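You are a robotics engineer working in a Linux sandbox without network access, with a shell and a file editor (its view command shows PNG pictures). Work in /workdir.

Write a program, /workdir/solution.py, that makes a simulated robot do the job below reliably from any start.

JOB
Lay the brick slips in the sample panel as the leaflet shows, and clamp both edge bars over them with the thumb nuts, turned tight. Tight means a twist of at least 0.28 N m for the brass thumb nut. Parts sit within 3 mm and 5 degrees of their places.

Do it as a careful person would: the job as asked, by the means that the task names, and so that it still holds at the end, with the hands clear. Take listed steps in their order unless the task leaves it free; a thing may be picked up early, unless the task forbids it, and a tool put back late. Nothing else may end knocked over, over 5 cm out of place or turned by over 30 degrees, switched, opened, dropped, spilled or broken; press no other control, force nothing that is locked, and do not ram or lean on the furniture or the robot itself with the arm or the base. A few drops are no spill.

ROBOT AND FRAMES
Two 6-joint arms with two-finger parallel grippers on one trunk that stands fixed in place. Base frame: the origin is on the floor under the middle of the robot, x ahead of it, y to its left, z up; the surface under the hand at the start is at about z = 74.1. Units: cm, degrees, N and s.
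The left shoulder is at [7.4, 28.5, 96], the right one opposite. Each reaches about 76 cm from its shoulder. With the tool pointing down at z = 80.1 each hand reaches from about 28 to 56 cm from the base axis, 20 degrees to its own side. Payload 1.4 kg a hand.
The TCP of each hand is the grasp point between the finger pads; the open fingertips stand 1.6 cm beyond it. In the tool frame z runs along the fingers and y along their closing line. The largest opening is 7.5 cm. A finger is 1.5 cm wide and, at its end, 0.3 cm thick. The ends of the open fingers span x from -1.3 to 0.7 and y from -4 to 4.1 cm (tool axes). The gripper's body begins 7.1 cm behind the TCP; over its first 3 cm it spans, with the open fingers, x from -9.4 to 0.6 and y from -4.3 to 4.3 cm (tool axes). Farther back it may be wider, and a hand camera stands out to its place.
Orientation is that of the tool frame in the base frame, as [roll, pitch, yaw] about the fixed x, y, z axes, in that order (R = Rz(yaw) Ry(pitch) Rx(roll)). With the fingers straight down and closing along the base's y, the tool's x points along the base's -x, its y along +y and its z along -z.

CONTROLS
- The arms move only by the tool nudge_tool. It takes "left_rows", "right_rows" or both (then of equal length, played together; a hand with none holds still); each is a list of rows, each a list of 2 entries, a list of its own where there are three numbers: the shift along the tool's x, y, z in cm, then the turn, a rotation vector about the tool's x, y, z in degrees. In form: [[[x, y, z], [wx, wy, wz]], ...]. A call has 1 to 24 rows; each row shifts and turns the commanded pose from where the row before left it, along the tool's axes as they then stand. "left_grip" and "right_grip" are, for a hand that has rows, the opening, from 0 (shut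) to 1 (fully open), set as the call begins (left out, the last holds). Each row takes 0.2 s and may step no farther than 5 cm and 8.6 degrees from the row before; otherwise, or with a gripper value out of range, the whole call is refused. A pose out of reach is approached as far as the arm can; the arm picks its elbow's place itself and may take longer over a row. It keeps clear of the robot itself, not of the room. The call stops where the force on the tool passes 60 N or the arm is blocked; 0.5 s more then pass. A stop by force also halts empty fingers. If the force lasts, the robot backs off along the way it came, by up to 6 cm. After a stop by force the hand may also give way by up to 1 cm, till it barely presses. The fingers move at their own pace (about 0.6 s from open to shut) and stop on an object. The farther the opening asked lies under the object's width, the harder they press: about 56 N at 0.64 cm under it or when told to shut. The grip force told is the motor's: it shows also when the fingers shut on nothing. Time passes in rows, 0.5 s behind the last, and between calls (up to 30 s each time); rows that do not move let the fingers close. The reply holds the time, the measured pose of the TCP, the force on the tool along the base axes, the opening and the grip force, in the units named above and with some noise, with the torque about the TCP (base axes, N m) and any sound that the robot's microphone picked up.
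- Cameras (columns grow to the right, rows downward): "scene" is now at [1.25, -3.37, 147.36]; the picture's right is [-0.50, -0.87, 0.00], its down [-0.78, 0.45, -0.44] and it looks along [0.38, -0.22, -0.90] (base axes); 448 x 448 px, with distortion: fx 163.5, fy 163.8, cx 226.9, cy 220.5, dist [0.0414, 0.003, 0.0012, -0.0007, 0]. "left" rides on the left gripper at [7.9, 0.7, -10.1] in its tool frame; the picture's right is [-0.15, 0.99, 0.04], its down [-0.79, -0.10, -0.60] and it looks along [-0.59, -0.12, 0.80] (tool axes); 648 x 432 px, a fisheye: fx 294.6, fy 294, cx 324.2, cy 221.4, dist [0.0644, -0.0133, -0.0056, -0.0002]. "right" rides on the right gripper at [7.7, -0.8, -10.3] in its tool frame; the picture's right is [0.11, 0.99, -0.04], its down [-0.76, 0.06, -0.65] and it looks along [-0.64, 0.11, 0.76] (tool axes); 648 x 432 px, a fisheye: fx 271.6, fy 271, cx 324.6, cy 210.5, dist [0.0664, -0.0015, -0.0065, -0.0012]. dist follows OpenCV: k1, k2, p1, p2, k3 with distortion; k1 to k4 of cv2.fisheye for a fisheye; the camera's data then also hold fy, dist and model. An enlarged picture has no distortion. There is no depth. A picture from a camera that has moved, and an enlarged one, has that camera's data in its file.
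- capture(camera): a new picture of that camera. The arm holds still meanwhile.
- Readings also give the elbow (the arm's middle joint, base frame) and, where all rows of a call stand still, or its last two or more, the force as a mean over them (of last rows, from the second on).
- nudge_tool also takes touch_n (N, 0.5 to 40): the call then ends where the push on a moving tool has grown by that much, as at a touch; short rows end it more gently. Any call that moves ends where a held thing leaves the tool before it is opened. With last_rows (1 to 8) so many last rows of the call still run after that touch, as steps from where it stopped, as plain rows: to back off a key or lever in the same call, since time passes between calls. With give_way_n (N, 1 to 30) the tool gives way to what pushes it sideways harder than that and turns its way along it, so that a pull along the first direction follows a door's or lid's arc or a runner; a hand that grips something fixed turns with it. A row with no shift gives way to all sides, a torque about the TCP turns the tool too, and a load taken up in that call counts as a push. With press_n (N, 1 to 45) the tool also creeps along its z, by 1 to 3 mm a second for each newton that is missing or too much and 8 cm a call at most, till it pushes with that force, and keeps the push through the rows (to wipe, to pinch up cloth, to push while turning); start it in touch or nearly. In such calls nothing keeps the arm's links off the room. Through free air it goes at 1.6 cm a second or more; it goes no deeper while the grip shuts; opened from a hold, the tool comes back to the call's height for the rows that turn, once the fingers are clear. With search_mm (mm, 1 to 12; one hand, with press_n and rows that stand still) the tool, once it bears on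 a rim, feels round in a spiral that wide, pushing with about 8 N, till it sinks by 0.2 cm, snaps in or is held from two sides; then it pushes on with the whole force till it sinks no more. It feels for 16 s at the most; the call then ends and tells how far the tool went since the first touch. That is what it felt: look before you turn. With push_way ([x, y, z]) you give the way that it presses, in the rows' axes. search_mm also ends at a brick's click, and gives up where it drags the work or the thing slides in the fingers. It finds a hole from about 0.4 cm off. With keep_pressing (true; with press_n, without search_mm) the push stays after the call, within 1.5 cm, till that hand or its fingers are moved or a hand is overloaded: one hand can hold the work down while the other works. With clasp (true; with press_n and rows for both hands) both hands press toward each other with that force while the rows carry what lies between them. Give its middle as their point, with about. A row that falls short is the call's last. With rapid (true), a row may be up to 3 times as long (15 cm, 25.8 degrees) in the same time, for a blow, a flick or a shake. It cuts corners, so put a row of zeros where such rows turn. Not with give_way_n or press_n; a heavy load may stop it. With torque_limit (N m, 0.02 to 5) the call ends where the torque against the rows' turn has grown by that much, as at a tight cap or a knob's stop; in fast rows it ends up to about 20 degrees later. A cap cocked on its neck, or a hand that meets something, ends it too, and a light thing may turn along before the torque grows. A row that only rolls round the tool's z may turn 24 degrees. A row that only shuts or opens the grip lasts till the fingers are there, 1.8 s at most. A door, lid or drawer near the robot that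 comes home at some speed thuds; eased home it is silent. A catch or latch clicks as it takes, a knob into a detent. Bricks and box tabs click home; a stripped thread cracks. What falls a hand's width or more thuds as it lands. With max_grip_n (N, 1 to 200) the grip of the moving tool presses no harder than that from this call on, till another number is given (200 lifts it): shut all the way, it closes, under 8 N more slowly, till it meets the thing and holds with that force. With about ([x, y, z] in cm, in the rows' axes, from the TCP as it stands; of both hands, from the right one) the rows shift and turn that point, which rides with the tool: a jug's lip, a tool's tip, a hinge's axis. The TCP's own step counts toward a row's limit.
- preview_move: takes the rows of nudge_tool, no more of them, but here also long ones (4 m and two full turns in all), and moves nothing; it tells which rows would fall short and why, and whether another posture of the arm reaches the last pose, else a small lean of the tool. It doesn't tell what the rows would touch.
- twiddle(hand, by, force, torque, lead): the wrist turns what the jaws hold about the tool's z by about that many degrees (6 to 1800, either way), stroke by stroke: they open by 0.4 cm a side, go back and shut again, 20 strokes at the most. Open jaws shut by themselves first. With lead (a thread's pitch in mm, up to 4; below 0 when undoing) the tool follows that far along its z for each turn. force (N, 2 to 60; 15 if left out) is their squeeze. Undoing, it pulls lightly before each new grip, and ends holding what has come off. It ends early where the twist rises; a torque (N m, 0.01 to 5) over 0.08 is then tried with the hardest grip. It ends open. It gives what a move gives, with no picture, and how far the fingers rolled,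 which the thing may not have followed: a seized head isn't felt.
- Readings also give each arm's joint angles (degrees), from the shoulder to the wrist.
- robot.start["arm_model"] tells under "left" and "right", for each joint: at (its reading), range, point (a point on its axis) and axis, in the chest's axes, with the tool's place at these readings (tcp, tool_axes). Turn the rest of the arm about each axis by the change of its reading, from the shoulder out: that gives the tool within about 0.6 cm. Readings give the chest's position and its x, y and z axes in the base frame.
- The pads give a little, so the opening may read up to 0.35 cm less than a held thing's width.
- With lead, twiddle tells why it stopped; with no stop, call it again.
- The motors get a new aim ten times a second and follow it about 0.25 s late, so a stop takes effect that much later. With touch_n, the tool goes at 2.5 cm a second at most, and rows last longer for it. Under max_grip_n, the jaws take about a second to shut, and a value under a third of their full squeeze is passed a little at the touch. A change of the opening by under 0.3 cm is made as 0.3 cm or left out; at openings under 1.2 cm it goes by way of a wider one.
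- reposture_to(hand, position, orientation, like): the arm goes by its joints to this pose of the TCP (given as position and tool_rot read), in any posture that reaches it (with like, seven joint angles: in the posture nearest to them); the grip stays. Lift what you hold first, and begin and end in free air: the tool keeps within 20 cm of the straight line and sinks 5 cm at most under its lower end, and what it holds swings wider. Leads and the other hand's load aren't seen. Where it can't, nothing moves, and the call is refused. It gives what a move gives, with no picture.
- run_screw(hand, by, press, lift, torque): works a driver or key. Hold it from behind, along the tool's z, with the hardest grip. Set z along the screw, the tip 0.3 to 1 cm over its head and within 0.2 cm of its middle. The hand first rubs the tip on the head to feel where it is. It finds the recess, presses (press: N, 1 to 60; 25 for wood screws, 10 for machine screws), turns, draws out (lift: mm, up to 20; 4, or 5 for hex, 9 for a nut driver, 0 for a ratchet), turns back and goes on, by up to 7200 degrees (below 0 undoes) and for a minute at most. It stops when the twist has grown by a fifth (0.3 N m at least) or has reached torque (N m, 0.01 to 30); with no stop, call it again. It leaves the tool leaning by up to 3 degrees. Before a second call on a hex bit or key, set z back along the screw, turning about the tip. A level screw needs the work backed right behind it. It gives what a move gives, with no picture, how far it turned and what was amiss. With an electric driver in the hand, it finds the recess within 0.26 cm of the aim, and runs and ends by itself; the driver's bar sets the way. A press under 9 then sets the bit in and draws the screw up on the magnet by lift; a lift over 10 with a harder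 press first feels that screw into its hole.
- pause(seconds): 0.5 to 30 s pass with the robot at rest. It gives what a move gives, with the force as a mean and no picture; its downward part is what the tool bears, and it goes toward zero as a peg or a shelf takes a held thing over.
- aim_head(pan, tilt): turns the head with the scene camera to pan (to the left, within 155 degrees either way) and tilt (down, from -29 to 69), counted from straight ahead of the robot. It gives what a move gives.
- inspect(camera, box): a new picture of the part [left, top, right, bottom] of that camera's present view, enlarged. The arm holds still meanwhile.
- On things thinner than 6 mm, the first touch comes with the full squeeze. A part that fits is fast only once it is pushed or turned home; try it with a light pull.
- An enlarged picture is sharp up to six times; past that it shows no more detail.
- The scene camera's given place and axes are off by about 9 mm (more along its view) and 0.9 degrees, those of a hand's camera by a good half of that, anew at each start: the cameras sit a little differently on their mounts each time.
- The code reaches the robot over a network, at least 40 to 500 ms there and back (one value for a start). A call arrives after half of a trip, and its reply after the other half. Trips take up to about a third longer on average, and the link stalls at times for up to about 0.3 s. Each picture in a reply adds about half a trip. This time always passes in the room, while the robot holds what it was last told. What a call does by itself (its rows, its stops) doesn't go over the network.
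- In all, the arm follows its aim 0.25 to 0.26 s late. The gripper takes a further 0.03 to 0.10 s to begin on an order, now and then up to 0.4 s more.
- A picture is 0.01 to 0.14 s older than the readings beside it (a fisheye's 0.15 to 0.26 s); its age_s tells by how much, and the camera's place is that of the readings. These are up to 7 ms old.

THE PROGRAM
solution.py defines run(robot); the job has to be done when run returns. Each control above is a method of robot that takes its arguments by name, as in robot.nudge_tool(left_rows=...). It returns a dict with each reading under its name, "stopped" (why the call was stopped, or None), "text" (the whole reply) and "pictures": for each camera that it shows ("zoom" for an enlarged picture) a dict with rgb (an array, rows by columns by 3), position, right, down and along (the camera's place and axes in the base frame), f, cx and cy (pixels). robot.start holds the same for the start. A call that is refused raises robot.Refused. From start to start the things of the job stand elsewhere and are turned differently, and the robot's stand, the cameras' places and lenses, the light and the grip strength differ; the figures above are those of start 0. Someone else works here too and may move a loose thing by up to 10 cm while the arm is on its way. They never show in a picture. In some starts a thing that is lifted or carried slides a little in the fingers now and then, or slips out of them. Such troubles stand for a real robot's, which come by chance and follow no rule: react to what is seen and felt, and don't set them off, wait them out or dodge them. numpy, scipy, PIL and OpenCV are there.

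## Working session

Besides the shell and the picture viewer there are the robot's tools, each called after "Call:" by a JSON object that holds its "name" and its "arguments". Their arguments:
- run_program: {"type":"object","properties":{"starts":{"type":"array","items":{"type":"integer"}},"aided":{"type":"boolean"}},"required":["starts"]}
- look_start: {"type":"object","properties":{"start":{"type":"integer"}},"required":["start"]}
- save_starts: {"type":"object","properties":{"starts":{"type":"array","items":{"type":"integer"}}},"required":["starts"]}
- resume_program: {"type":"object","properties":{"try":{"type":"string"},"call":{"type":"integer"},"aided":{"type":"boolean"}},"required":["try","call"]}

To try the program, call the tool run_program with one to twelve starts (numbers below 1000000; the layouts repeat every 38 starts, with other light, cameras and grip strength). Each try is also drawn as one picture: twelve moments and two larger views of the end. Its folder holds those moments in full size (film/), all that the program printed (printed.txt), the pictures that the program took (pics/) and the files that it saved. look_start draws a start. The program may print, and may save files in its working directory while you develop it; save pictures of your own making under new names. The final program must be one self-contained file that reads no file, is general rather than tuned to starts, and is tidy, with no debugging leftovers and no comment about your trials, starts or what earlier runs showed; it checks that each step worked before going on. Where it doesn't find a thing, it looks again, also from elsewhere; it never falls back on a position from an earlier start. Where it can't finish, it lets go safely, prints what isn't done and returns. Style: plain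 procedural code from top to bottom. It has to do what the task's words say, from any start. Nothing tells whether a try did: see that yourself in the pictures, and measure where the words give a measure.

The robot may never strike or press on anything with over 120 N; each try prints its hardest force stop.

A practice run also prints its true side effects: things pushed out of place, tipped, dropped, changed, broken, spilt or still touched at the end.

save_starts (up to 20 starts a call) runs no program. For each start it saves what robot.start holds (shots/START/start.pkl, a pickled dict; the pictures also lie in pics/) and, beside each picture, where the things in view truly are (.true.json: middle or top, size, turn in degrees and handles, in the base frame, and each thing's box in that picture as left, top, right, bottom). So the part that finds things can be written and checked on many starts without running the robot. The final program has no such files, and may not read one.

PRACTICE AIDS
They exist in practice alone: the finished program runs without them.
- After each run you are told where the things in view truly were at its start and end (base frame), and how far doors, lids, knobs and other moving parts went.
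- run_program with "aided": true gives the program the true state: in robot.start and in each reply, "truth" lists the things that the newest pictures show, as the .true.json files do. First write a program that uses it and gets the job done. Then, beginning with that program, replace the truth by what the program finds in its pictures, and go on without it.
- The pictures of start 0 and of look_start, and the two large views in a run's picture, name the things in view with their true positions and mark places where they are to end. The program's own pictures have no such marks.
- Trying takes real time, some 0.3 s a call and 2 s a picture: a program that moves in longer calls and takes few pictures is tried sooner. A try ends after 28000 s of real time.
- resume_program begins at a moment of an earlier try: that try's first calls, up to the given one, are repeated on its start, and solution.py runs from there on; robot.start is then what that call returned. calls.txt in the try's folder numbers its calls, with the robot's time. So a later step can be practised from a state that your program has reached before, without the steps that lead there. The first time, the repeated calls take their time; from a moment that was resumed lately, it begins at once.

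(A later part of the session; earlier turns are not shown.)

```bash
cd /workdir; sed -n '131,400p' layouts.txt | sed 's/\.0)/)/g; s/, /,/g' 
```

```text
   edge bar [3.7,19.4,1.0] [73.3,74.3] [([28.4,-9.9],11),([30.5,-32.7],-2)]
   brass th [2.5,2.5,1.5] [73.3,74.8] [([63.9,11.0],0),([60.6,-43.9],-98)]
   other [('fence nut',[41.8,42.5]),('cross screwdriver',[24.3,51.9]),('fence nut',[43.7,50.2])]
-- 16
   sample p [45.7,21.0,4.4] [74.0,78.4] [([36.3,-10.1],-87)]
   yellow b [19.6,5.8,1.5] [74.0,75.5] [([37.0,17.5],-176),([25.7,34.1],-124)]
   red bric [19.6,5.8,1.5] [74.0,75.5] [([26.6,-46.2],89),([58.8,-49.1],-175)]
   brown ha [9.3,5.8,1.5] [74.0,75.5] [([54.0,21.7],-114),([43.9,36.9],52),([47.6,-37.2],-173),([62.9,-29.9],84)]
   edge bar [3.8,20.2,1.0] [74.0,75.0] [([19.3,5.0],8),([21.2,-20.2],4)]
   brass th [2.6,2.6,1.5] [74.0,75.5] [([62.9,32.1],-5),([40.0,-47.8],41)]
   other [('fence nut',[36.0,51.9]),('fence nut',[34.9,58.3]),('handle knob',[48.6,52.1])]
-- 17
   sample p [47.2,21.7,4.6] [73.8,78.4] [([38.8,-12.5],-84)]
   leaflet [42.8,19.6,27.0] [73.8,100.8] [([73.9,-11.0],-86)]
   yellow b [20.2,5.9,1.6] [73.8,75.4] [([19.5,22.6],92),([32.8,-44.6],3)]
   red bric [20.2,5.9,1.6] [73.8,75.4] [([32.7,26.3],105),([37.8,-54.5],9)]
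   brown ha [9.6,5.9,1.6] [73.8,75.4] [([57.2,19.0],96),([48.2,30.9],152),([59.4,-39.7],108),([63.9,-52.6],173)]
   edge bar [4.0,20.9,1.0] [73.8,74.8] [([20.4,-6.0],8),([24.8,-28.5],3)]
   brass th [2.7,2.7,1.6] [73.8,75.4] [([54.2,-0.6],93),([62.1,-28.8],109)]
   other [('fence nut',[35.3,49.5])]
-- 18
   sample p [47.9,22.1,4.7] [74.4,79.1] [([41.4,-18.4],-93)]
   yellow b [20.6,6.0,1.6] [74.4,76.0] [([41.3,18.5],9),([30.6,-52.7],7)]
   red bric [20.6,6.0,1.6] [74.4,76.0] [([38.8,31.8],158),([43.4,-61.3],173)]
   brown ha [9.8,6.0,1.6] [74.4,76.0] [([44.9,10.0],172),([57.0,29.4],-16),([55.0,-49.6],18),([64.3,-57.8],171)]
   edge bar [4.0,21.2,1.1] [74.4,75.5] [([25.4,2.2],0),([25.1,-23.7],-6)]
   brass th [2.8,2.8,1.6] [74.4,76.0] [([55.8,-21.9],169),([57.0,-7.4],-145)]
   other [('fence nut',[47.2,44.6]),('fence nut',[47.4,51.1]),('handle knob',[60.7,49.2])]
-- 19
   sample p [42.8,19.7,4.2] [74.0,78.1] [([42.9,-19.6],-85)]
   yellow b [18.4,5.4,1.4] [74.0,75.4] [([34.1,24.0],146),([42.2,-51.6],6)]
   red bric [18.4,5.4,1.4] [74.0,75.4] [([46.3,10.5],171),([29.2,-32.7],-85)]
   brown ha [8.7,5.4,1.4] [74.0,75.4] [([63.0,12.4],-156),([52.9,20.3],15),([53.0,-65.0],-2),([61.4,-51.4],41)]
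   edge bar [3.6,19.0,0.9] [74.0,74.9] [([28.0,-10.8],1),([45.2,-57.8],93)]
   brass th [2.5,2.5,1.4] [74.0,75.4] [([61.3,-22.8],-118),([64.0,-17.0],111)]
   other []
-- 20
   sample p [41.9,19.3,4.1] [74.9,79.0] [([37.4,-19.4],-87)]
   leaflet [42.3,19.4,26.7] [74.9,101.7] [([70.8,-23.2],-93)]
   yellow b [18.0,5.3,1.4] [74.9,76.3] [([35.2,27.0],-78),([39.5,-48.6],4)]
   red bric [18.0,5.3,1.4] [74.9,76.3] [([28.9,10.6],3),([55.1,-33.8],88)]
   brown ha [8.5,5.3,1.4] [74.9,76.3] [([63.3,9.4],-115),([24.0,22.0],117),([54.6,-50.8],98),([56.7,-61.1],-89)]
   edge bar [3.5,18.6,0.9] [74.9,75.9] [([21.9,-8.9],4),([21.3,-35.2],-7)]
   brass th [2.4,2.4,1.4] [74.9,76.3] [([53.5,-14.2],39),([53.7,-8.7],-8)]
   other []
-- 21
   sample p [45.2,20.8,4.4] [74.8,79.2] [([42.9,-5.7],-92)]
   yellow b [19.4,5.7,1.5] [74.8,76.3] [([33.0,39.9],126),([39.5,-54.8],74)]
   red bric [19.4,5.7,1.5] [74.8,76.3] [([41.6,24.4],-15),([57.6,-38.6],-180)]
   brown ha [9.2,5.7,1.5] [74.8,76.3] [([64.2,24.2],-79),([65.9,33.8],10),([35.5,-36.6],7),([54.2,-48.6],50)]
   edge bar [3.8,20.0,1.0] [74.8,75.8] [([27.6,7.9],1),([26.9,-17.6],-3)]
   brass th [2.6,2.6,1.5] [74.8,76.3] [([56.6,7.8],-160),([32.9,-30.7],38)]
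   other []
-- 22
   sample p [46.0,21.2,4.5] [73.4,77.9] [([47.3,-13.9],-94)]
   yellow b [19.8,5.8,1.5] [73.4,74.9] [([42.0,22.9],-5),([35.7,-54.5],176)]
   red bric [19.8,5.8,1.5] [73.4,74.9] [([36.2,-44.6],172),([43.1,14.5],179)]
   brown ha [9.4,5.8,1.5] [73.4,74.9] [([58.6,31.2],108),([39.0,33.1],153),([56.0,-44.0],80),([63.5,-59.0],-4)]
   edge bar [3.9,20.4,1.0] [73.4,74.4] [([31.4,0.0],-1),([30.9,-22.7],-6)]
   brass th [2.6,2.6,1.5] [73.4,74.9] [([60.4,23.4],167),([68.0,-43.7],103)]
   other [('cross screwdriver',[46.5,56.1]),('fence nut',[56.1,47.2]),('fence nut',[57.2,53.0])]
-- 23
   sample p [47.6,21.9,4.6] [74.6,79.2] [([39.4,-18.1],-92)]
   yellow b [20.5,6.0,1.6] [74.6,76.1] [([33.0,-59.4],-178),([30.4,-49.8],8)]
   red bric [20.5,6.0,1.6] [74.6,76.1] [([39.3,13.1],6),([36.0,26.9],-143)]
   brown ha [9.7,6.0,1.6] [74.6,76.1] [([62.6,16.4],33),([63.3,27.4],27),([49.8,-49.0],-155),([58.6,-62.2],-96)]
   edge bar [4.0,21.1,1.1] [74.6,75.6] [([23.5,-2.8],5),([23.2,-27.6],-9)]
   brass th [2.7,2.7,1.6] [74.6,76.1] [([53.5,-27.3],58),([54.9,-35.5],141)]
   other []
-- 24
   sample p [46.0,21.2,4.5] [73.9,78.4] [([39.9,-27.8],-96)]
   leaflet [39.1,17.9,24.7] [73.9,98.5] [([72.0,-25.6],-92)]
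   yellow b [19.8,5.8,1.5] [73.9,75.4] [([37.2,1.9],178),([44.0,-57.0],-7)]
   red bric [19.8,5.8,1.5] [73.9,75.4] [([49.6,19.5],88),([26.3,-66.0],-15)]
   brown ha [9.4,5.8,1.5] [73.9,75.4] [([59.5,4.4],-83),([33.3,14.3],-106),([64.3,-68.3],-62),([52.4,-69.1],-172)]
   edge bar [3.9,20.4,1.0] [73.9,74.9] [([26.4,-12.8],-5),([24.5,-35.3],-8)]
   brass th [2.6,2.6,1.5] [73.9,75.4] [([58.4,-7.1],70),([53.6,-35.9],-74)]
   other [('fence nut',[48.8,34.6]),('cross screwdriver',[33.7,45.9])]
-- 25
   sample p [47.9,22.1,4.7] [74.1,78.8] [([44.7,-20.5],-93)]
   yellow b [20.6,6.0,1.6] [74.1,75.7] [([38.3,26.3],87),([35.9,-50.3],3)]
   red bric [20.6,6.0,1.6] [74.1,75.7] [([40.6,10.3],-1),([38.6,-62.7],1)]
   brown ha [9.8,6.0,1.6] [74.1,75.7] [([67.2,7.6],138),([50.6,27.6],114),([63.7,-54.5],-90),([53.3,-53.2],-169)]
   edge bar [4.0,21.2,1.1] [74.1,75.2] [([30.1,-5.1],-2),([28.6,-32.7],-4)]
   brass th [2.8,2.8,1.6] [74.1,75.7] [([61.9,-7.6],124),([59.3,-26.2],140)]
   other []
-- 26
   sample p [47.2,21.7,4.6] [74.5,79.1] [([45.9,-4.8],-96)]
   yellow b [20.2,5.9,1.6] [74.5,76.1] [([40.5,44.6],-121),([47.5,25.2],1)]
   red bric [20.2,5.9,1.6] [74.5,76.1] [([35.6,-33.4],-5),([40.3,-50.5],-94)]
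   brown ha [9.6,5.9,1.6] [74.5,76.1] [([67.0,23.6],-165),([56.1,40.6],-54),([68.2,-37.7],-166),([55.1,-45.8],0)]
   edge bar [4.0,20.9,1.0] [74.5,75.5] [([32.1,13.4],0),([29.1,-16.2],-6)]
   brass th [2.7,2.7,1.6] [74.5,76.1] [([61.2,-7.1],90),([74.2,-42.5],-53)]
   other []
-- 27
   sample p [46.9,21.6,4.6] [74.9,79.5] [([38.6,-20.0],-91)]
   leaflet [41.2,18.9,26.0] [74.9,101.0] [([62.7,-18.7],-91)]
   yellow b [20.1,5.9,1.6] [74.9,76.5] [([29.2,24.3],-87),([28.6,-52.7],3)]
   red bric [20.1,5.9,1.6] [74.9,76.5] [([32.0,9.5],4),([30.6,-64.0],-5)]
   brown ha [9.5,5.9,1.6] [74.9,76.5] [([50.8,27.5],-159),([48.9,15.2],-149),([56.9,-47.0],-46),([54.9,-58.5],15)]
   edge bar [3.9,20.7,1.0] [74.9,76.0] [([23.2,-7.4],1),([21.4,-31.7],-5)]
   brass th [2.7,2.7,1.6] [74.9,76.5] [([54.1,6.7],130),([44.6,-47.7],138)]
   other []
-- 28
   sample p [47.0,21.6,4.6] [74.4,78.9] [([38.6,-23.7],-83)]
   yellow b [20.2,5.9,1.6] [74.4,75.9] [([21.6,24.2],71),([33.7,-54.1],4)]
   red bric [20.2,5.9,1.6] [74.4,75.9] [([27.7,5.7],4),([37.7,-64.1],23)]
   brown ha [9.6,5.9,1.6] [74.4,75.9] [([60.4,4.4],47),([43.3,29.2],-42),([58.6,-49.2],-172),([58.8,-64.7],38)]
   edge bar [4.0,20.8,1.0] [74.4,75.4] [([22.0,-13.4],6),([25.4,-36.8],8)]
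   brass th [2.7,2.7,1.6] [74.4,75.9] [([58.7,-23.1],22),([58.6,-34.5],-128)]
   other [('fence nut',[35.3,37.7]),('handle knob',[46.7,39.7])]
-- 29
   sample p [42.5,19.6,4.1] [73.7,77.8] [([46.6,-13.2],-90)]
   yellow b [18.3,5.4,1.4] [73.7,75.1] [([38.8,32.8],-110),([41.1,-44.1],17)]
   red bric [18.3,5.4,1.4] [73.7,75.1] [([47.8,16.1],9),([42.4,-59.7],-76)]
   brown ha [8.7,5.4,1.4] [73.7,75.1] [([63.9,22.0],105),([58.2,34.8],-104),([65.2,-43.3],24),([69.2,-52.2],-97)]
   edge bar [3.6,18.8,0.9] [73.7,74.6] [([30.7,-1.1],-1),([32.2,-22.9],5)]
   brass th [2.4,2.4,1.4] [73.7,75.1] [([64.8,-18.7],165),([61.1,-13.7],62)]
   other []
-- 30
   sample p [43.0,19.8,4.2] [73.9,78.1] [([37.2,-15.1],-87)]
   yellow b [18.4,5.4,1.4] [73.9,75.4] [([23.0,-35.0],-89),([34.3,10.9],-178)]
   red bric [18.4,5.4,1.4] [73.9,75.4] [([32.5,-58.0],179),([30.6,-49.7],-3)]
   brown ha [8.7,5.4,1.4] [73.9,75.4] [([54.4,4.6],-133),([34.2,23.8],4),([69.6,-55.3],-93),([51.8,-51.6],67)]
   edge bar [3.6,19.0,1.0] [73.9,74.9] [([23.0,-5.9],1),([20.3,31.0],7)]
   brass th [2.5,2.5,1.4] [73.9,75.4] [([55.0,-8.3],172),([51.0,-37.0],15)]
   other [('fence nut',[37.0,43.9]),('fence nut',[37.4,51.4]),('handle knob',[49.3,52.3])]
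-- 31
   sample p [47.7,21.9,4.6] [74.8,79.4] [([42.8,-13.4],-89)]
   yellow b [20.5,6.0,1.6] [74.8,76.3] [([34.4,35.3],-4),([34.8,-42.8],4)]
   red bric [20.5,6.0,1.6] [74.8,76.3] [([35.0,19.1],-5),([40.6,-62.2],99)]
   brown ha [9.7,6.0,1.6] [74.8,76.3] [([57.5,17.5],-165),([52.0,28.9],-136),([53.4,-44.9],1),([64.0,-52.3],-107)]
   edge bar [4.0,21.1,1.1] [74.8,75.8] [([26.7,0.2],3),([27.2,-24.5],1)]
   brass th [2.7,2.7,1.6] [74.8,76.3] [([57.8,-24.2],-90),([62.9,-32.4],-73)]
   other []
-- 32
   sample p [46.8,21.5,4.6] [74.7,79.3] [([34.6,-16.5],-89)]
   yellow b [20.1,5.9,1.6] [74.7,76.3] [([25.8,14.8],-19),([27.7,-47.7],-6)]
   red bric [20.1,5.9,1.6] [74.7,76.3] [([25.4,31.2],75),([40.3,-61.2],-168)]
   brown ha [9.5,5.9,1.6] [74.7,76.3] [([58.3,10.4],-47),([55.7,23.7],26),([24.7,-60.0],-93),([47.2,-46.8],9)]
   edge bar [3.9,20.7,1.0] [74.7,75.7] [([19.1,-3.2],2),([19.2,-28.7],8)]
   brass th [2.7,2.7,1.6] [74.7,76.3] [([48.3,-20.5],36),([60.6,-43.9],167)]
   other []
-- 33
   sample p [43.8,20.2,4.3] [73.1,77.4] [([46.7,-13.2],-103)]
   yellow b [18.8,5.5,1.5] [73.1,74.6] [([45.9,30.9],91),([35.9,-41.9],-3)]
   red bric [18.8,5.5,1.5] [73.1,74.6] [([42.5,14.7],-6),([33.1,-56.6],13)]
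   brown ha [8.9,5.5,1.5] [73.1,74.6] [([64.4,15.2],-63),([63.7,-4.3],80),([61.3,-31.1],-86),([49.5,-52.3],40)]
   edge bar [3.7,19.4,1.0] [73.1,74.1] [([30.3,-2.4],-9),([29.7,-25.7],-14)]
   brass th [2.5,2.5,1.5] [73.1,74.6] [([61.1,-16.2],-80)]
   other []
-- 34
   sample p [41.7,19.2,4.1] [74.8,78.9] [([35.8,-16.9],-101)]
   leaflet [43.4,19.9,27.4] [74.8,102.3] [([69.4,-17.7],-102)]
   yellow b [17.9,5.3,1.4] [74.8,76.2] [([35.2,26.8],71),([30.9,-46.0],14)]
   red bric [17.9,5.3,1.4] [74.8,76.2] [([37.6,9.9],-7),([30.8,-65.6],64)]
   brown ha [8.5,5.3,1.4] [74.8,76.2] [([55.2,8.4],-28),([47.9,17.6],74),([58.3,-48.2],-23),([47.2,-57.2],-125)]
   edge bar [3.5,18.5,0.9] [74.9,75.8] [([21.4,-5.3],1),([18.0,-34.7],-7)]
   brass th [2.4,2.4,1.4] [74.9,76.2] [([50.6,29.3],168),([51.9,-33.9],-70)]
   other []
-- 35
   sample p [46.6,21.4,4.5] [73.8,78.3] [([43.8,-19.1],-92)]
   yellow b [20.0,5.9,1.5] [73.8,75.3] [([39.3,14.0],154),([36.3,-48.8],4)]
   red bric [20.0,5.9,1.5] [73.8,75.3] [([38.7,31.3],78),([40.2,-59.1],-164)]
   brown ha [9.5,5.9,1.5] [73.8,75.3] [([61.1,14.0],73),([48.8,25.9],-17),([59.3,-37.1],-83),([67.8,-56.2],-143)]
   edge bar [3.9,20.6,1.0] [73.8,74.8] [([29.1,-5.2],0),([27.1,-31.4],6)]
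   brass th [2.7,2.7,1.5] [73.8,75.3] [([58.6,4.1],-64),([59.1,-15.2],59)]
   other [('fence nut',[48.7,44.9])]
-- 36
   sample p [43.8,20.1,4.3] [74.6,78.9] [([46.1,-17.8],-91)]
   yellow b [18.8,5.5,1.5] [74.6,76.1] [([27.9,29.6],-80),([42.7,-44.8],-4)]
   red bric [18.8,5.5,1.5] [74.6,76.1] [([31.8,8.3],-176),([39.2,-58.5],153)]
   brown ha [8.9,5.5,1.5] [74.6,76.1] [([61.1,13.1],125),([51.3,25.7],-89),([61.9,-47.4],106),([56.0,-59.0],-78)]
   edge bar [3.7,19.4,1.0] [74.6,75.6] [([28.9,-6.6],0),([29.7,-32.3],3)]
   brass th [2.5,2.5,1.5] [74.6,76.1] [([51.0,8.9],-155),([61.7,-35.5],-174)]
   other [('fence nut',[39.8,44.3]),('handle knob',[48.1,43.8])]
-- 37
   sample p [42.1,19.4,4.1] [75.0,79.1] [([36.7,-16.9],-94)]
   yellow b [18.1,5.3,1.4] [75.0,76.4] [([27.5,-58.9],-26),([33.3,23.3],-148)]
   red bric [18.1,5.3,1.4] [75.0,76.4] [([30.5,11.0],11),([34.1,-50.5],178)]
   brown ha [8.6,5.3,1.4] [75.0,76.4] [([67.3,14.0],17),([52.1,12.2],-75),([58.3,-44.6],59),([55.9,-58.4],-32)]
   edge bar [3.5,18.6,0.9] [75.0,75.9] [([22.8,-5.6],-8),([20.3,-33.5],-3)]
   brass th [2.4,2.4,1.4] [75.0,76.4] [([53.3,-23.3],60)]
   other []
-- 38
   sample p [43.6,20.1,4.2] [74.1,78.3] [([38.7,-32.9],-103)]
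   yellow b [18.7,5.5,1.4] [74.1,75.5] [([39.0,1.1],-132),([29.7,-61.9],-6)]
   red bric [18.7,5.5,1.4] [74.1,75.5] [([41.2,16.2],177),([25.8,-73.3],147)]
   brown ha [8.9,5.5,1.4] [74.1,75.5] [([52.3,-0.8],161),([55.7,10.6],46),([54.4,-76.7],-28),([50.4,-65.8],-140)]
   edge bar [3.7,19.3,1.0] [74.1,75.1] [([24.2,-14.0],-14),([23.4,-35.7],-15)]
   brass th [2.5,2.5,1.4] [74.1,75.5] [([53.1,-49.5],83),([56.9,-16.5],111)]
   other [('fence nut',[48.9,30.4]),('cross screwdriver',[36.0,39.8])]
-- 39
   sample p [48.7,22.4,4.7] [74.5,79.2] [([42.6,-17.7],-84)]
   yellow b [20.9,6.1,1.6] [74.5,76.1] [([34.6,29.2],86),([38.9,-58.4],16)]
   red bric [20.9,6.1,1.6] [74.5,76.1] [([33.5,13.3],-1),([39.3,-47.7],-1)]
   brown ha [9.9,6.1,1.6] [74.5,76.1] [([45.6,26.9],-179),([62.5,18.1],-18),([71.1,-43.6],169),([59.6,-58.6],84)]
   edge bar [4.1,21.5,1.1] [74.5,75.6] [([24.1,-5.2],6),([28.3,-31.0],8)]
   brass th [2.8,2.8,1.6] [74.5,76.1] [([59.0,-15.8],70),([60.0,-20.7],54)]
   other [('fence nut',[39.2,45.9])]
```

```bash
cd /workdir; cat > solution.py <<'E'
import numpy as np, pickle
from scipy.spatial.transform import Rotation as Rot
def pose(r,h):
    return np.array(r[h+'_position'],float), Rot.from_euler('xyz',r[h+'_tool_rot'],degrees=True).as_matrix()
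def rows_to(p,R,p1,R1,step=4.0,ang=7.0):
    rv=Rot.from_matrix(R.T@R1).as_rotvec()
    n=int(max(1,np.ceil(np.linalg.norm(p1-p)/step),np.ceil(np.degrees(np.linalg.norm(rv))/ang)))
    rows=[];Rc=R
    for i in range(n):
        rows.append([(Rc.T@(p1-p)/n).tolist(),np.degrees(rv/n).tolist()])
        Rc=Rc@Rot.from_rotvec(rv/n).as_matrix()
    return rows
def down(yaw): return Rot.from_euler('z',yaw,degrees=True).as_matrix()@np.diag([-1,1,-1.])
def run(robot):
    r=robot.start
    log=[]
    for h,s in (('left',1),('right',-1)):
        p,R=pose(r,h)
        try:
            r=robot.reposture_to(hand=h,position=[2,s*58,100],orientation=Rot.from_matrix(down(s*95)).as_euler('xyz',degrees=True).tolist())
        except robot.Refused as e:
            print('refused',e)
        print(r['text'], list(r['pictures']))
    r=robot.aim_head(pan=-20,tilt=55); print(r['text'], list(r['pictures']));log.append(r)
    r=robot.capture(camera='scene');log.append(r); print(r['text'], list(r['pictures']))
    pic=r['pictures']['scene']
    T=r['truth']
    print(T)
    for t in T:
        if t['name'] in('leaflet','sample panel'):
            b=t.get('box')
            print(t)
    def px(P):
        d=np.array(P)-pic['position']; z=d@pic['along']
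        return pic['cx']+pic['f']*(d@pic['right'])/z, pic['cy']+pic['f']*(d@pic['down'])/z
    pan=[t for t in T if t['name']=='sample panel'][0]
    c=np.array(pan['centre'])
    for P,w in ((c+[32,0,13],60),(c+[32,10,13],37),(c+[32,-10,13],37),(c,60),(c+[0,15,0],37),(c+[0,-15,0],37),(c+[0,21,0],20)):
        u,v=px(P)
        r=robot.inspect(camera='scene',box=[u-w,v-w,u+w,v+w]);log.append(r);print(r['text'], {k:{a:(b if a!='rgb' else b.shape) for a,b in v.items()} for k,v in r['pictures'].items()})
    pickle.dump(log,open('log.pkl','wb'))
E
```

```text
(no output)
```

Call:
{"name": "run_program", "arguments": {"starts": [1], "aided": true}}

```text
start 1: the program ran to its end; ended at 8 s after 11 calls; force stops 0; side effects: none; picture: runs/004_start1/film.png
truly, at the start (base frame, cm): sample panel middle [42.6, -17.7, 76.9], turned -84.0 degrees; yellow brick slip middle [34.6, 29.2, 75.3], turned 86.0 degrees; yellow brick slip middle [38.9, -58.4, 75.3], turned 16.0 degrees; red brick slip middle [33.5, 13.3, 75.3], turned -1.0 degrees; red brick slip middle [39.3, -47.7, 75.3], turned -1.0 degrees; brown half slip middle [45.6, 26.8, 75.3], turned -179.0 degrees; brown half slip middle [62.5, 18.1, 75.3], turned -18.0 degrees; brown half slip middle [71.1, -43.7, 75.3], turned 169.0 degrees; brown half slip middle [59.6, -58.6, 75.3], turned 84.0 degrees; edge bar middle [24.1, -5.2, 75.0], turned 6.0 degrees; edge bar middle [28.3, -31.0, 75.0], turned 8.0 degrees; brass thumb nut middle [59.0, -15.8, 75.3], turned 70.0 degrees; brass thumb nut middle [60.0, -20.7, 75.3], turned 54.0 degrees; leaflet middle [72.9, -14.7, 88.5], turned -84.0 degrees; fence nut middle [39.2, 45.9, 75.2], turned -129.0 degrees
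truly, at the end (base frame, cm): sample panel middle [42.6, -17.7, 76.9], turned -84.0 degrees; yellow brick slip middle [34.6, 29.2, 75.3], turned 86.0 degrees; yellow brick slip middle [38.9, -58.4, 75.3], turned 16.0 degrees; red brick slip middle [33.5, 13.3, 75.3], turned -1.0 degrees; red brick slip middle [39.3, -47.7, 75.3], turned -1.0 degrees; brown half slip middle [45.6, 26.8, 75.3], turned -179.0 degrees; brown half slip middle [62.5, 18.1, 75.3], turned -18.0 degrees; brown half slip middle [71.1, -43.7, 75.3], turned 169.0 degrees; brown half slip middle [59.6, -58.6, 75.3], turned 84.0 degrees; edge bar middle [24.1, -5.2, 75.0], turned 6.0 degrees; edge bar middle [28.3, -31.0, 75.0], turned 8.0 degrees; brass thumb nut middle [59.0, -15.8, 75.3], turned 70.0 degrees; brass thumb nut middle [60.0, -20.7, 75.3], turned 54.0 degrees; cross screwdriver middle [22.5, 52.2, 76.0], turned 103.0 degrees; fence nut middle [38.5, 52.4, 75.2], turned -25.0 degrees; fence nut middle [39.2, 45.9, 75.2], turned -129.0 degrees
 -25.0, 'tilt': 0, 'foot_top_z': [74.5, 75.9]}, {'name': 'fence nut', 'centre': [39.2, 45.9, 75.2], 'size': [2.4, 2.4, 1.4], 'yaw': -129.0, 'tilt': 0, 'foot_top_z': [74.5, 75.9]}]
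{'name': 'sample panel', 'centre': [42.6, -17.7, 76.9], 'size': [48.7, 22.4, 4.7], 'yaw': -84.0, 'tilt': 0, 'foot_top_z': [74.5, 79.2]}
3.78 times; it has an f, cx and cy of its own {'zoom': {'position': array([  2.86,  -2.72, 148.51]), 'right': array([-0.3424, -0.9396,  0.    ]), 'down': array([-0.7701,  0.2806, -0.5728]), 'along': array([ 0.5382, -0.1961, -0.8197]), 'f': 593.6, 'cx': 291.5, 'cy': 389.9, 'age_s': 0.018, 'rgb': (448, 448, 3)}}
6.13 times; it has an f, cx and cy of its own {'zoom': {'position': array([  2.86,  -2.72, 148.51]), 'right': array([-0.3424, -0.9396,  0.    ]), 'down': array([-0.7701,  0.2806, -0.5728]), 'along': array([ 0.5382, -0.1961, -0.8197]), 'f': 962.3, 'cx': 439.2, 'cy': 473.6, 'age_s': 0.024, 'rgb': (448, 448, 3)}}
6.08 times; it has an f, cx and cy of its own {'zoom': {'position': array([  2.86,  -2.72, 148.51]), 'right': array([-0.3424, -0.9396,  0.    ]), 'down': array([-0.7701,  0.2806, -0.5728]), 'along': array([ 0.5382, -0.1961, -0.8197]), 'f': 954.5, 'cx': 235.5, 'cy': 518.4, 'age_s': 0.037, 'rgb': (448, 448, 3)}}
3.77 times; it has an f, cx and cy of its own {'zoom': {'position': array([  2.86,  -2.72, 148.51]), 'right': array([-0.3424, -0.9396,  0.    ]), 'down': array([-0.7701,  0.2806, -0.5728]), 'along': array([ 0.5382, -0.1961, -0.8197]), 'f': 592.1, 'cx': 220.8, 'cy': 181.3, 'age_s': 0.034, 'rgb': (448, 448, 3)}}
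6.10 times; it has an f, cx and cy of its own {'zoom': {'position': array([  2.86,  -2.72, 148.51]), 'right': array([-0.3424, -0.9396,  0.    ]), 'down': array([-0.7701,  0.2806, -0.5728]), 'along': array([ 0.5382, -0.1961, -0.8197]), 'f': 957.4, 'cx': 384.7, 'cy': 101.2, 'age_s': 0.017, 'rgb': (448, 448, 3)}}
6.08 times; it has an f, cx and cy of its own {'zoom': {'position': array([  2.86,  -2.72, 148.51]), 'right': array([-0.3424, -0.9396,  0.    ]), 'down': array([-0.7701,  0.2806, -0.5728]), 'along': array([ 0.5382, -0.1961, -0.8197]), 'f': 953.5, 'cx': 64.6, 'cy': 201.7, 'age_s': 0.024, 'rgb': (448, 448, 3)}}
11.26 times; it has an f, cx and cy of its own {'zoom': {'position': array([  2.86,  -2.72, 148.51]), 'right': array([-0.3424, -0.9396,  0.    ]), 'down': array([-0.7701,  0.2806, -0.5728]), 'along': array([ 0.5382, -0.1961, -0.8197]), 'f': 1767.3, 'cx': 651.7, 'cy': -45.5, 'age_s': 0.04, 'rgb': (448, 448, 3)}}
```

```bash
cd /workdir; ls -R runs/004_start1; cut -c1-600 runs/004_start1/printed.txt | head -70; cat runs/004_start1/calls.txt
cat > tools/mont.py <<'E'
import sys,cv2,numpy as np
def mont(files,out,cols=3,scale=1.0,label=True):
    ims=[cv2.imread(f) if isinstance(f,str) else f for f in files]
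    ims=[cv2.resize(i,None,fx=scale,fy=scale,interpolation=cv2.INTER_CUBIC if scale>1 else cv2.INTER_AREA) for i in ims]
    H=max(i.shape[0] for i in ims);W=max(i.shape[1] for i in ims)
    rows=(len(ims)+cols-1)//cols
    M=np.zeros((rows*H,cols*W,3),np.uint8)
    for k,i in enumerate(ims):
        M[k//cols*H:k//cols*H+i.shape[0],k%cols*W:k%cols*W+i.shape[1]]=i
        if label and isinstance(files[k],str): cv2.putText(M,files[k].split('/')[-1][:-4],(k%cols*W+3,k//cols*H+12),0,0.45,(0,0,255),1)
    cv2.imwrite(out,M)
if __name__=='__main__':
    mont(sys.argv[4:],sys.argv[1],int(sys.argv[2]),float(sys.argv[3]))
E

```

```text
runs/004_start1:
calls.txt
film
film.png
log.pkl
pics
printed.txt
solution.py

runs/004_start1/film:
00_0s.png
01_0s.png
02_6s.png
03_6s.png
04_6s.png
05_6s.png
06_6s.png
07_6s.png
08_6s.png
09_6s.png
10_8s.png
11_8s.png

runs/004_start1/pics:
000_left.json
000_left.png
000_right.json
000_right.png
000_scene.json
000_scene.png
005_scene.json
005_scene.png
006_zoom.json
006_zoom.png
007_zoom.json
007_zoom.png
008_zoom.json
008_zoom.png
009_zoom.json
009_zoom.png
010_zoom.json
010_zoom.png
011_zoom.json
011_zoom.png
012_zoom.json
012_zoom.png
t: 2.3
left_position: [1.95, 58.34, 99.81]
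left_tool_rot: [179.4, 0.3, -85.0]
left_force: [-0.3, 4.8, 2.2]
left_wrist_torque: [0.04, 0.05, 0.03]
left_opening: 7.49
left_gripper_force: 0.0
left_joint angles: [-97.4, 12.5, 0.0, 86.5, 80.7, 90.6, -2.4]
left_elbow: [5.0, 37.7, 121.79]
right_position: [36.27, -23.5, 96.54]
right_tool_rot: [179.5, 0.2, 179.9]
right_force: [0.2, 0.5, 0.0]
right_wrist_torque: [0.0, 0.0, 0.0]
right_opening: 7.49
right_gripper_force: 0.0
right_joint angles: [10.4, 17.4, 0.0, 87.7, 74.5, 89.6, 10.5]
right_elbow: [15.71, -28.19, 121.21]
chest position: [-0.0, -0.01, 95.99]
chest axes: [[1.0, 0.0002, 0.0], [-0.0002, 1.0, 0.0], [0.0, 0.0, 1.0]]
head pan, tilt: [-8.8, 62.0] []
t: 4.4
left_position: [1.97, 58.23, 99.82]
left_tool_rot: [179.5, 0.1, -85.0]
left_force: [0.8, 1.2, 0.2]
left_wrist_torque: [0.06, 0.01, 0.04]
left_opening: 7.49
left_gripper_force: 0.0
left_joint angles: [-97.5, 12.6, 0.0, 86.4, 80.9, 90.5, -2.5]
left_elbow: [5.0, 37.7, 121.79]
right_position: [1.92, -58.54, 99.94]
right_tool_rot: [-179.8, 0.2, 85.0]
right_force: [-0.1, -5.9, 2.4]
right_wrist_torque: [-0.03, 0.08, -0.07]
right_opening: 7.49
right_gripper_force: 0.0
right_joint angles: [-97.6, 13.2, 0.0, 85.4, 81.2, 90.2, -2.6]
right_elbow: [4.89, -37.9, 121.71]
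chest position: [-0.0, -0.01, 95.99]
chest axes: [[1.0, -0.0002, 0.0], [0.0002, 1.0, 0.0], [0.0, 0.0, 1.0]]
head pan, tilt: [-8.8, 62.0] []
t: 5.7
left_position: [1.96, 58.23, 99.82]
left_tool_rot: [179.5, 0.1, -85.0]
left_force: [0.6, 3.1, 0.4]
left_wrist_torque: [0.06, 0.01, 0.01]
left_opening: 7.49
left_gripper_force: 0.0
left_joint angles: [-97.5, 12.6, 0.0, 86.4, 80.9, 90.5, -2.5]
left_elbow: [5.0, 37.7, 121.79]
right_position: [1.94, -58.3, 99.77]
right_tool_rot: [-179.8, -0.2, 85.1]
right_force: [-0.5, -4.5, 1.6]
right_wrist_torque: [-0.01, -0.01, -0.01]
right_opening: 7.49
right_gripper_force: 0.0
right_joint angles: [-97.6, 13.0, 0.0, 86.1, 81.2, 90.2, -2.7]
right_elbow: [5.0, -37.91, 121.72]
chest position: [-0.0, -0.01, 95.99]
chest axes: [[1.0, 0.0, 0.0], [0.0, 1.0, 0.0], [0.0, 0.0, 1.0]]
head pan, tilt: [-20.0, 55.1] []
taken ['scene']
[{'name': 'sample panel', 'centre': [42.6, -17.7, 76.9], 'size': [48.7, 22.4, 4.7], 'yaw': -84.0, 'tilt': 0, 'foot_top_z': [74.5, 79.2]}, {'name': 'yellow brick slip', 'centre': [34.6, 29.2, 75.3], 'size': [20.9, 6.1, 1.6], 'yaw': 86.0, 'tilt': 0, 'foot_top_z': [74.5, 76.1]}, {'name': 'yellow brick slip', 'centre': [38.9, -58.4, 75.3], 'size': [20.9, 6.1, 1.6], 'yaw': 16.0, 'tilt': 0, 'foot_top_z': [74.5, 76.1]}, {'name': 'red brick slip', 'centre': [33.5, 13.3, 75.3], 'size': [20.9, 6.1, 1.6], 'yaw': -1.0, 'tilt': 0, 'foot_top_z': [74.5, 76.1]}, {'name': 'red brick slip', 'centre': [39.3, -47
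{'name': 'sample panel', 'centre': [42.6, -17.7, 76.9], 'size': [48.7, 22.4, 4.7], 'yaw': -84.0, 'tilt': 0, 'foot_top_z': [74.5, 79.2]}
3.78 times; it has an f, cx and cy of its own {'zoom': {'position': array([  2.86,  -2.72, 148.51]), 'right': array([-0.3424, -0.9396,  0.    ]), 'down': array([-0.7701,  0.2806, -0.5728]), 'along': array([ 0.5382, -0.1961, -0.8197]), 'f': 593.6, 'cx': 291.5, 'cy': 389.9, 'age_s': 0.018, 'rgb': (448, 448, 3)}}
6.13 times; it has an f, cx and cy of its own {'zoom': {'position': array([  2.86,  -2.72, 148.51]), 'right': array([-0.3424, -0.9396,  0.    ]), 'down': array([-0.7701,  0.2806, -0.5728]), 'along': array([ 0.5382, -0.1961, -0.8197]), 'f': 962.3, 'cx': 439.2, 'cy': 473.6, 'age_s': 0.024, 'rgb': (448, 448, 3)}}
6.08 times; it has an f, cx and cy of its own {'zoom': {'position': array([  2.86,  -2.72, 148.51]), 'right': array([-0.3424, -0.9396,  0.    ]), 'down': array([-0.7701,  0.2806, -0.5728]), 'along': array([ 0.5382, -0.1961, -0.8197]), 'f': 954.5, 'cx': 235.5, 'cy': 518.4, 'age_s': 0.037, 'rgb': (448, 448, 3)}}
3.77 times; it has an f, cx and cy of its own {'zoom': {'position': array([  2.86,  -2.72, 148.51]), 'right': array([-0.3424, -0.9396,  0.    ]), 'down': array([-0.7701,  0.2806, -0.5728]), 'along': array([ 0.5382, -0.1961, -0.8197]), 'f': 592.1, 'cx': 220.8, 'cy': 181.3, 'age_s': 0.034, 'rgb': (448, 448, 3)}}
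6.10 times; it has an f, cx and cy of its own {'zoom': {'position': array([  2.86,  -2.72, 148.51]), 'right': array([-0.3424, -0.9396,  0.    ]), 'down': array([-0.7701,  0.2806, -0.5728]), 'along': array([ 0.5382, -0.1961, -0.8197]), 'f': 957.4, 'cx': 384.7, 'cy': 101.2, 'age_s': 0.017, 'rgb': (448, 448, 3)}}
6.08 times; it has an f, cx and cy of its own {'zoom': {'position': array([  2.86,  -2.72, 148.51]), 'right': array([-0.3424, -0.9396,  0.    ]), 'down': array([-0.7701,  0.2806, -0.5728]), 'along': array([ 0.5382, -0.1961, -0.8197]), 'f': 953.5, 'cx': 64.6, 'cy': 201.7, 'age_s': 0.024, 'rgb': (448, 448, 3)}}
11.26 times; it has an f, cx and cy of its own {'zoom': {'position': array([  2.86,  -2.72, 148.51]), 'right': array([-0.3424, -0.9396,  0.    ]), 'down': array([-0.7701,  0.2806, -0.5728]), 'along': array([ 0.5382, -0.1961, -0.8197]), 'f': 1767.3, 'cx': 651.7, 'cy': -45.5, 'age_s': 0.04, 'rgb': (448, 448, 3)}}
1 2.3 s reposture_to
2 4.4 s reposture_to
3 5.7 s aim_head
4 5.9 s capture
5 6.1 s inspect
6 6.3 s inspect
7 6.6 s inspect
8 6.8 s inspect
9 7.1 s inspect
10 7.3 s inspect
11 7.6 s inspect
```

View /workdir/runs/004_start1/film.png

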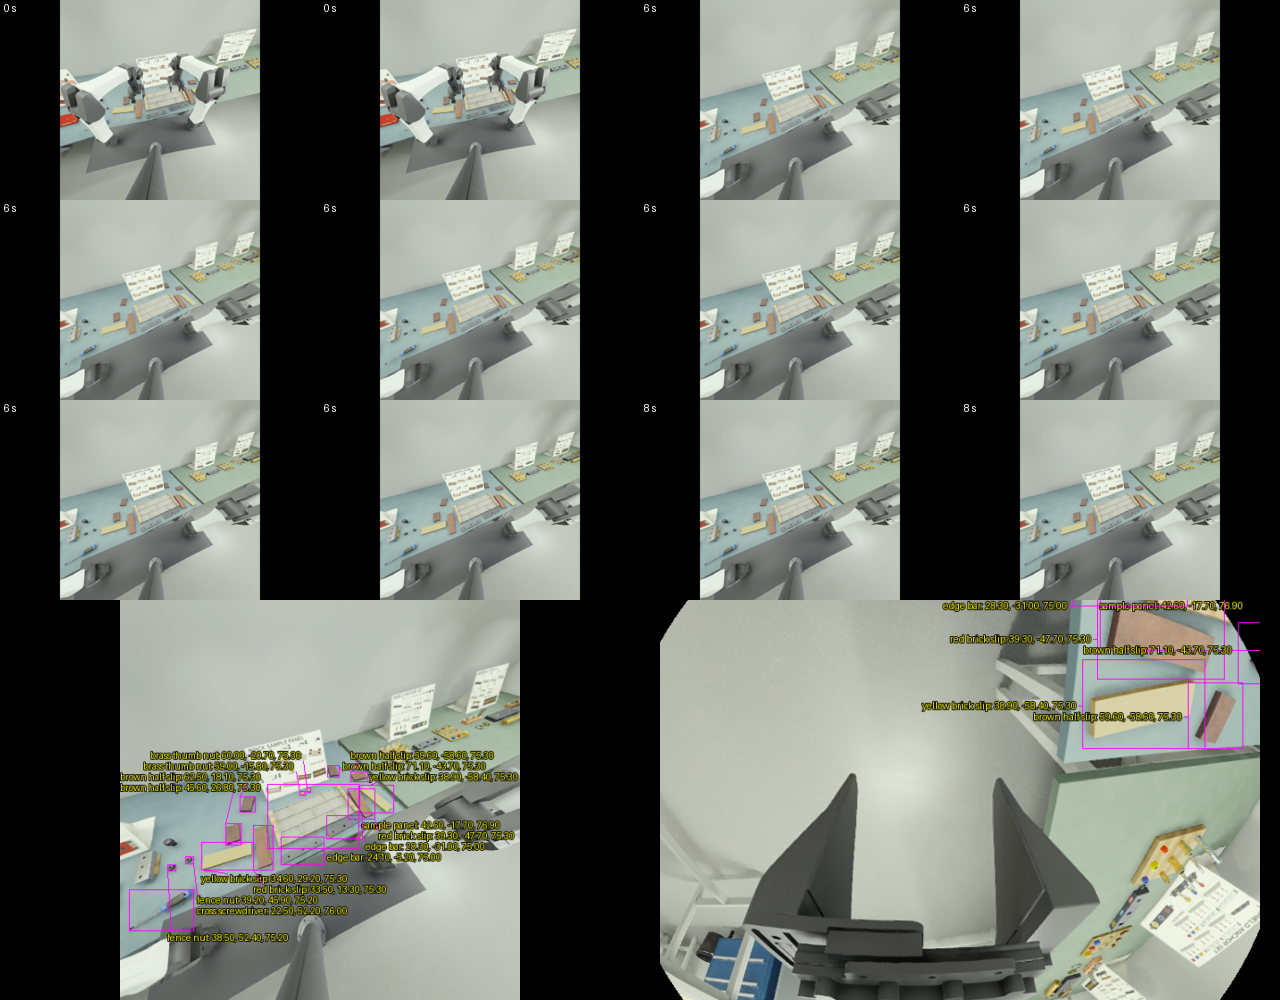

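```bash
cd /workdir; P=runs/004_start1/pics; python3 tools/mont.py /tmp/a.png 2 2 $P/007_zoom.png $P/008_zoom.png; python3 tools/mont.py /tmp/b.png 2 1.5 $P/009_zoom.png $P/010_zoom.png $P/011_zoom.png $P/012_zoom.png
```

```text
(no output)
```

View /tmp/a.png

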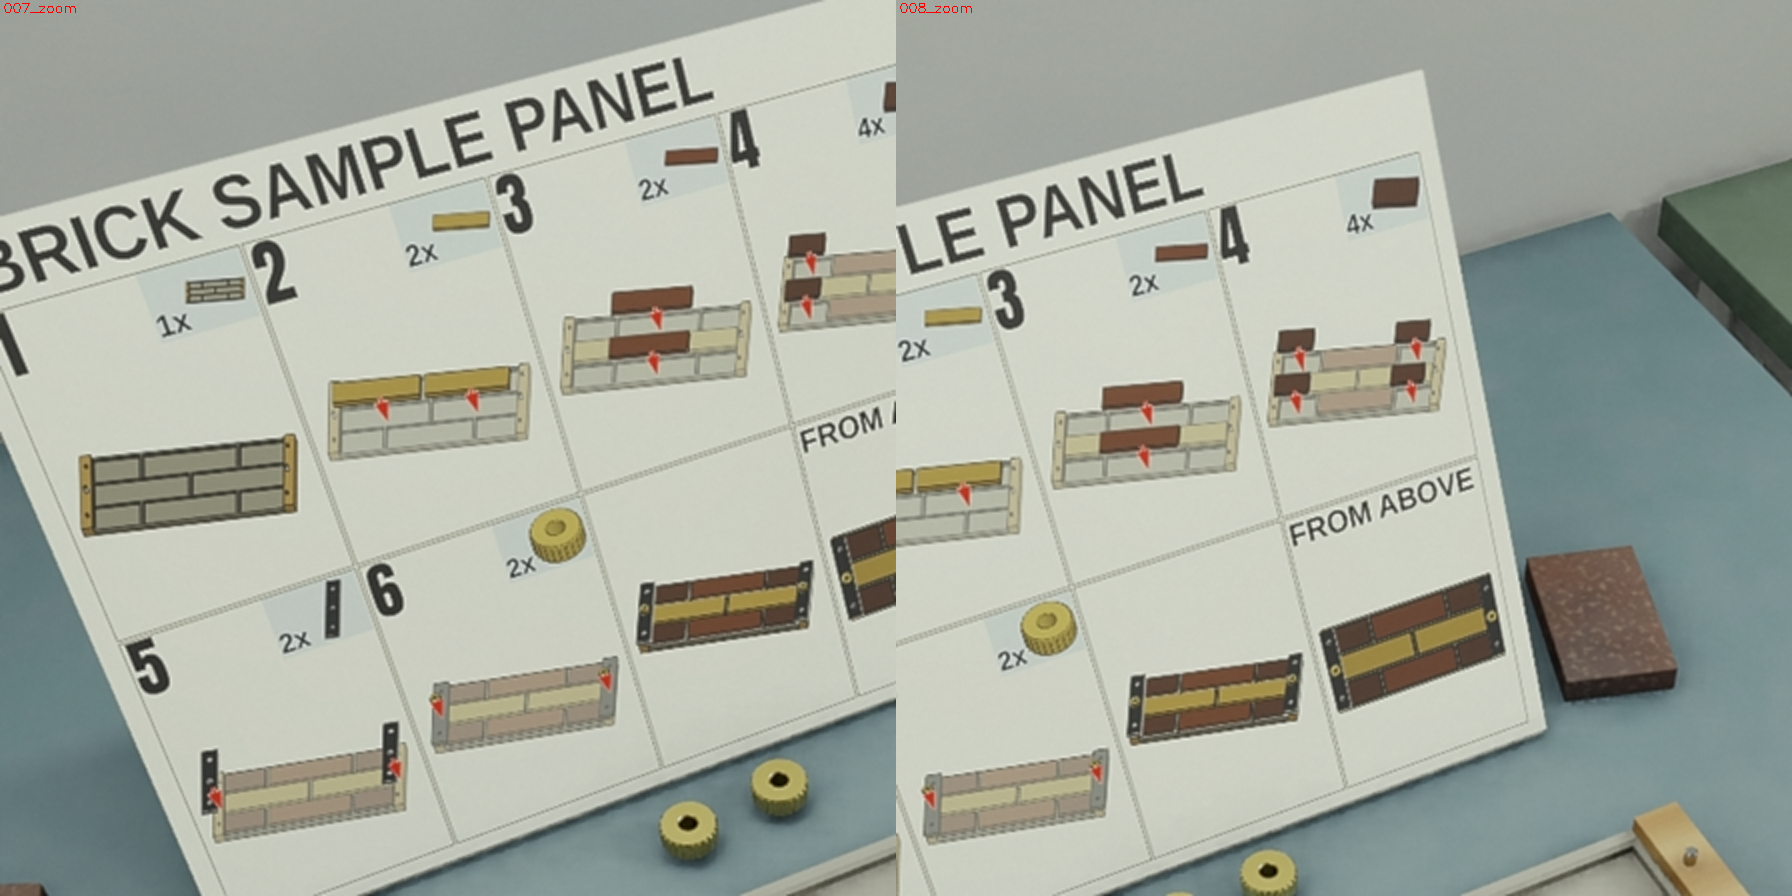

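View /tmp/b.png

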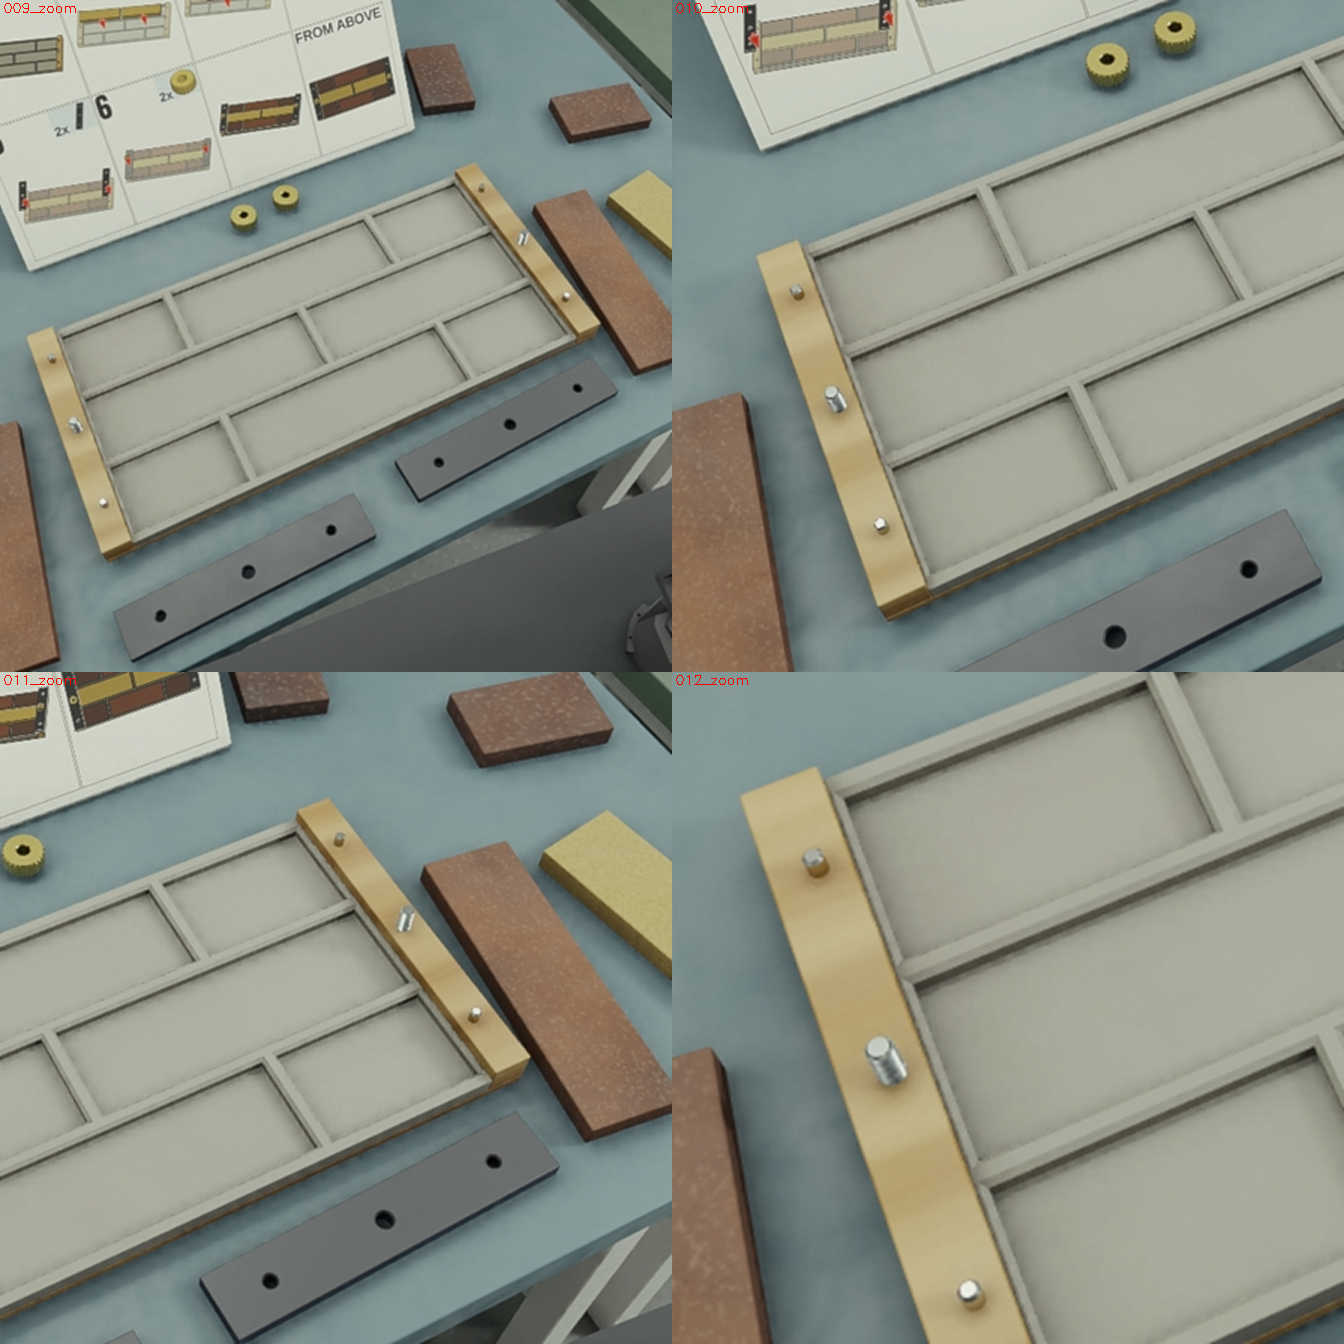

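```bash
cd /workdir; cat > solution.py <<'E'
import numpy as np, pickle
from scipy.spatial.transform import Rotation as Rot
def down(yaw): return Rot.from_euler('z',yaw,degrees=True).as_matrix()@np.diag([-1,1,-1.])
def run(robot):
    r=robot.start
    log=[r]
    for h,s in (('left',1),('right',-1)):
        r=robot.reposture_to(hand=h,position=[0,s*54,98],orientation=Rot.from_matrix(down(s*104)).as_euler('xyz',degrees=True).tolist())
    r=robot.aim_head(pan=0,tilt=60)
    r=robot.capture(camera='scene');log.append(r)
    pic=r['pictures']['scene']
    def px(P):
        d=np.array(P)-pic['position']; z=d@pic['along']
        return pic['cx']+pic['f']*(d@pic['right'])/z, pic['cy']+pic['f']*(d@pic['down'])/z
    f=pic['f']
    for k in (-1,0,1):
        u=pic['cx']+f*(0.2+0.72*k); v=pic['cy']+0.07*f; w=0.42*f
        r=robot.inspect(camera='scene',box=[u-w,v-w,min(u+w,448),v+w]);log.append(r)
    pan=[t for t in log[1]['truth'] if t['name']=='sample panel'][0]
    c=np.array(pan['centre'])
    u,v=px(c+[32,0,13]);w=55
    r=robot.inspect(camera='scene',box=[u-w,v-w,u+w,v+w]);log.append(r)
    pickle.dump(log,open('log.pkl','wb'))
E
```

```text
(no output)
```

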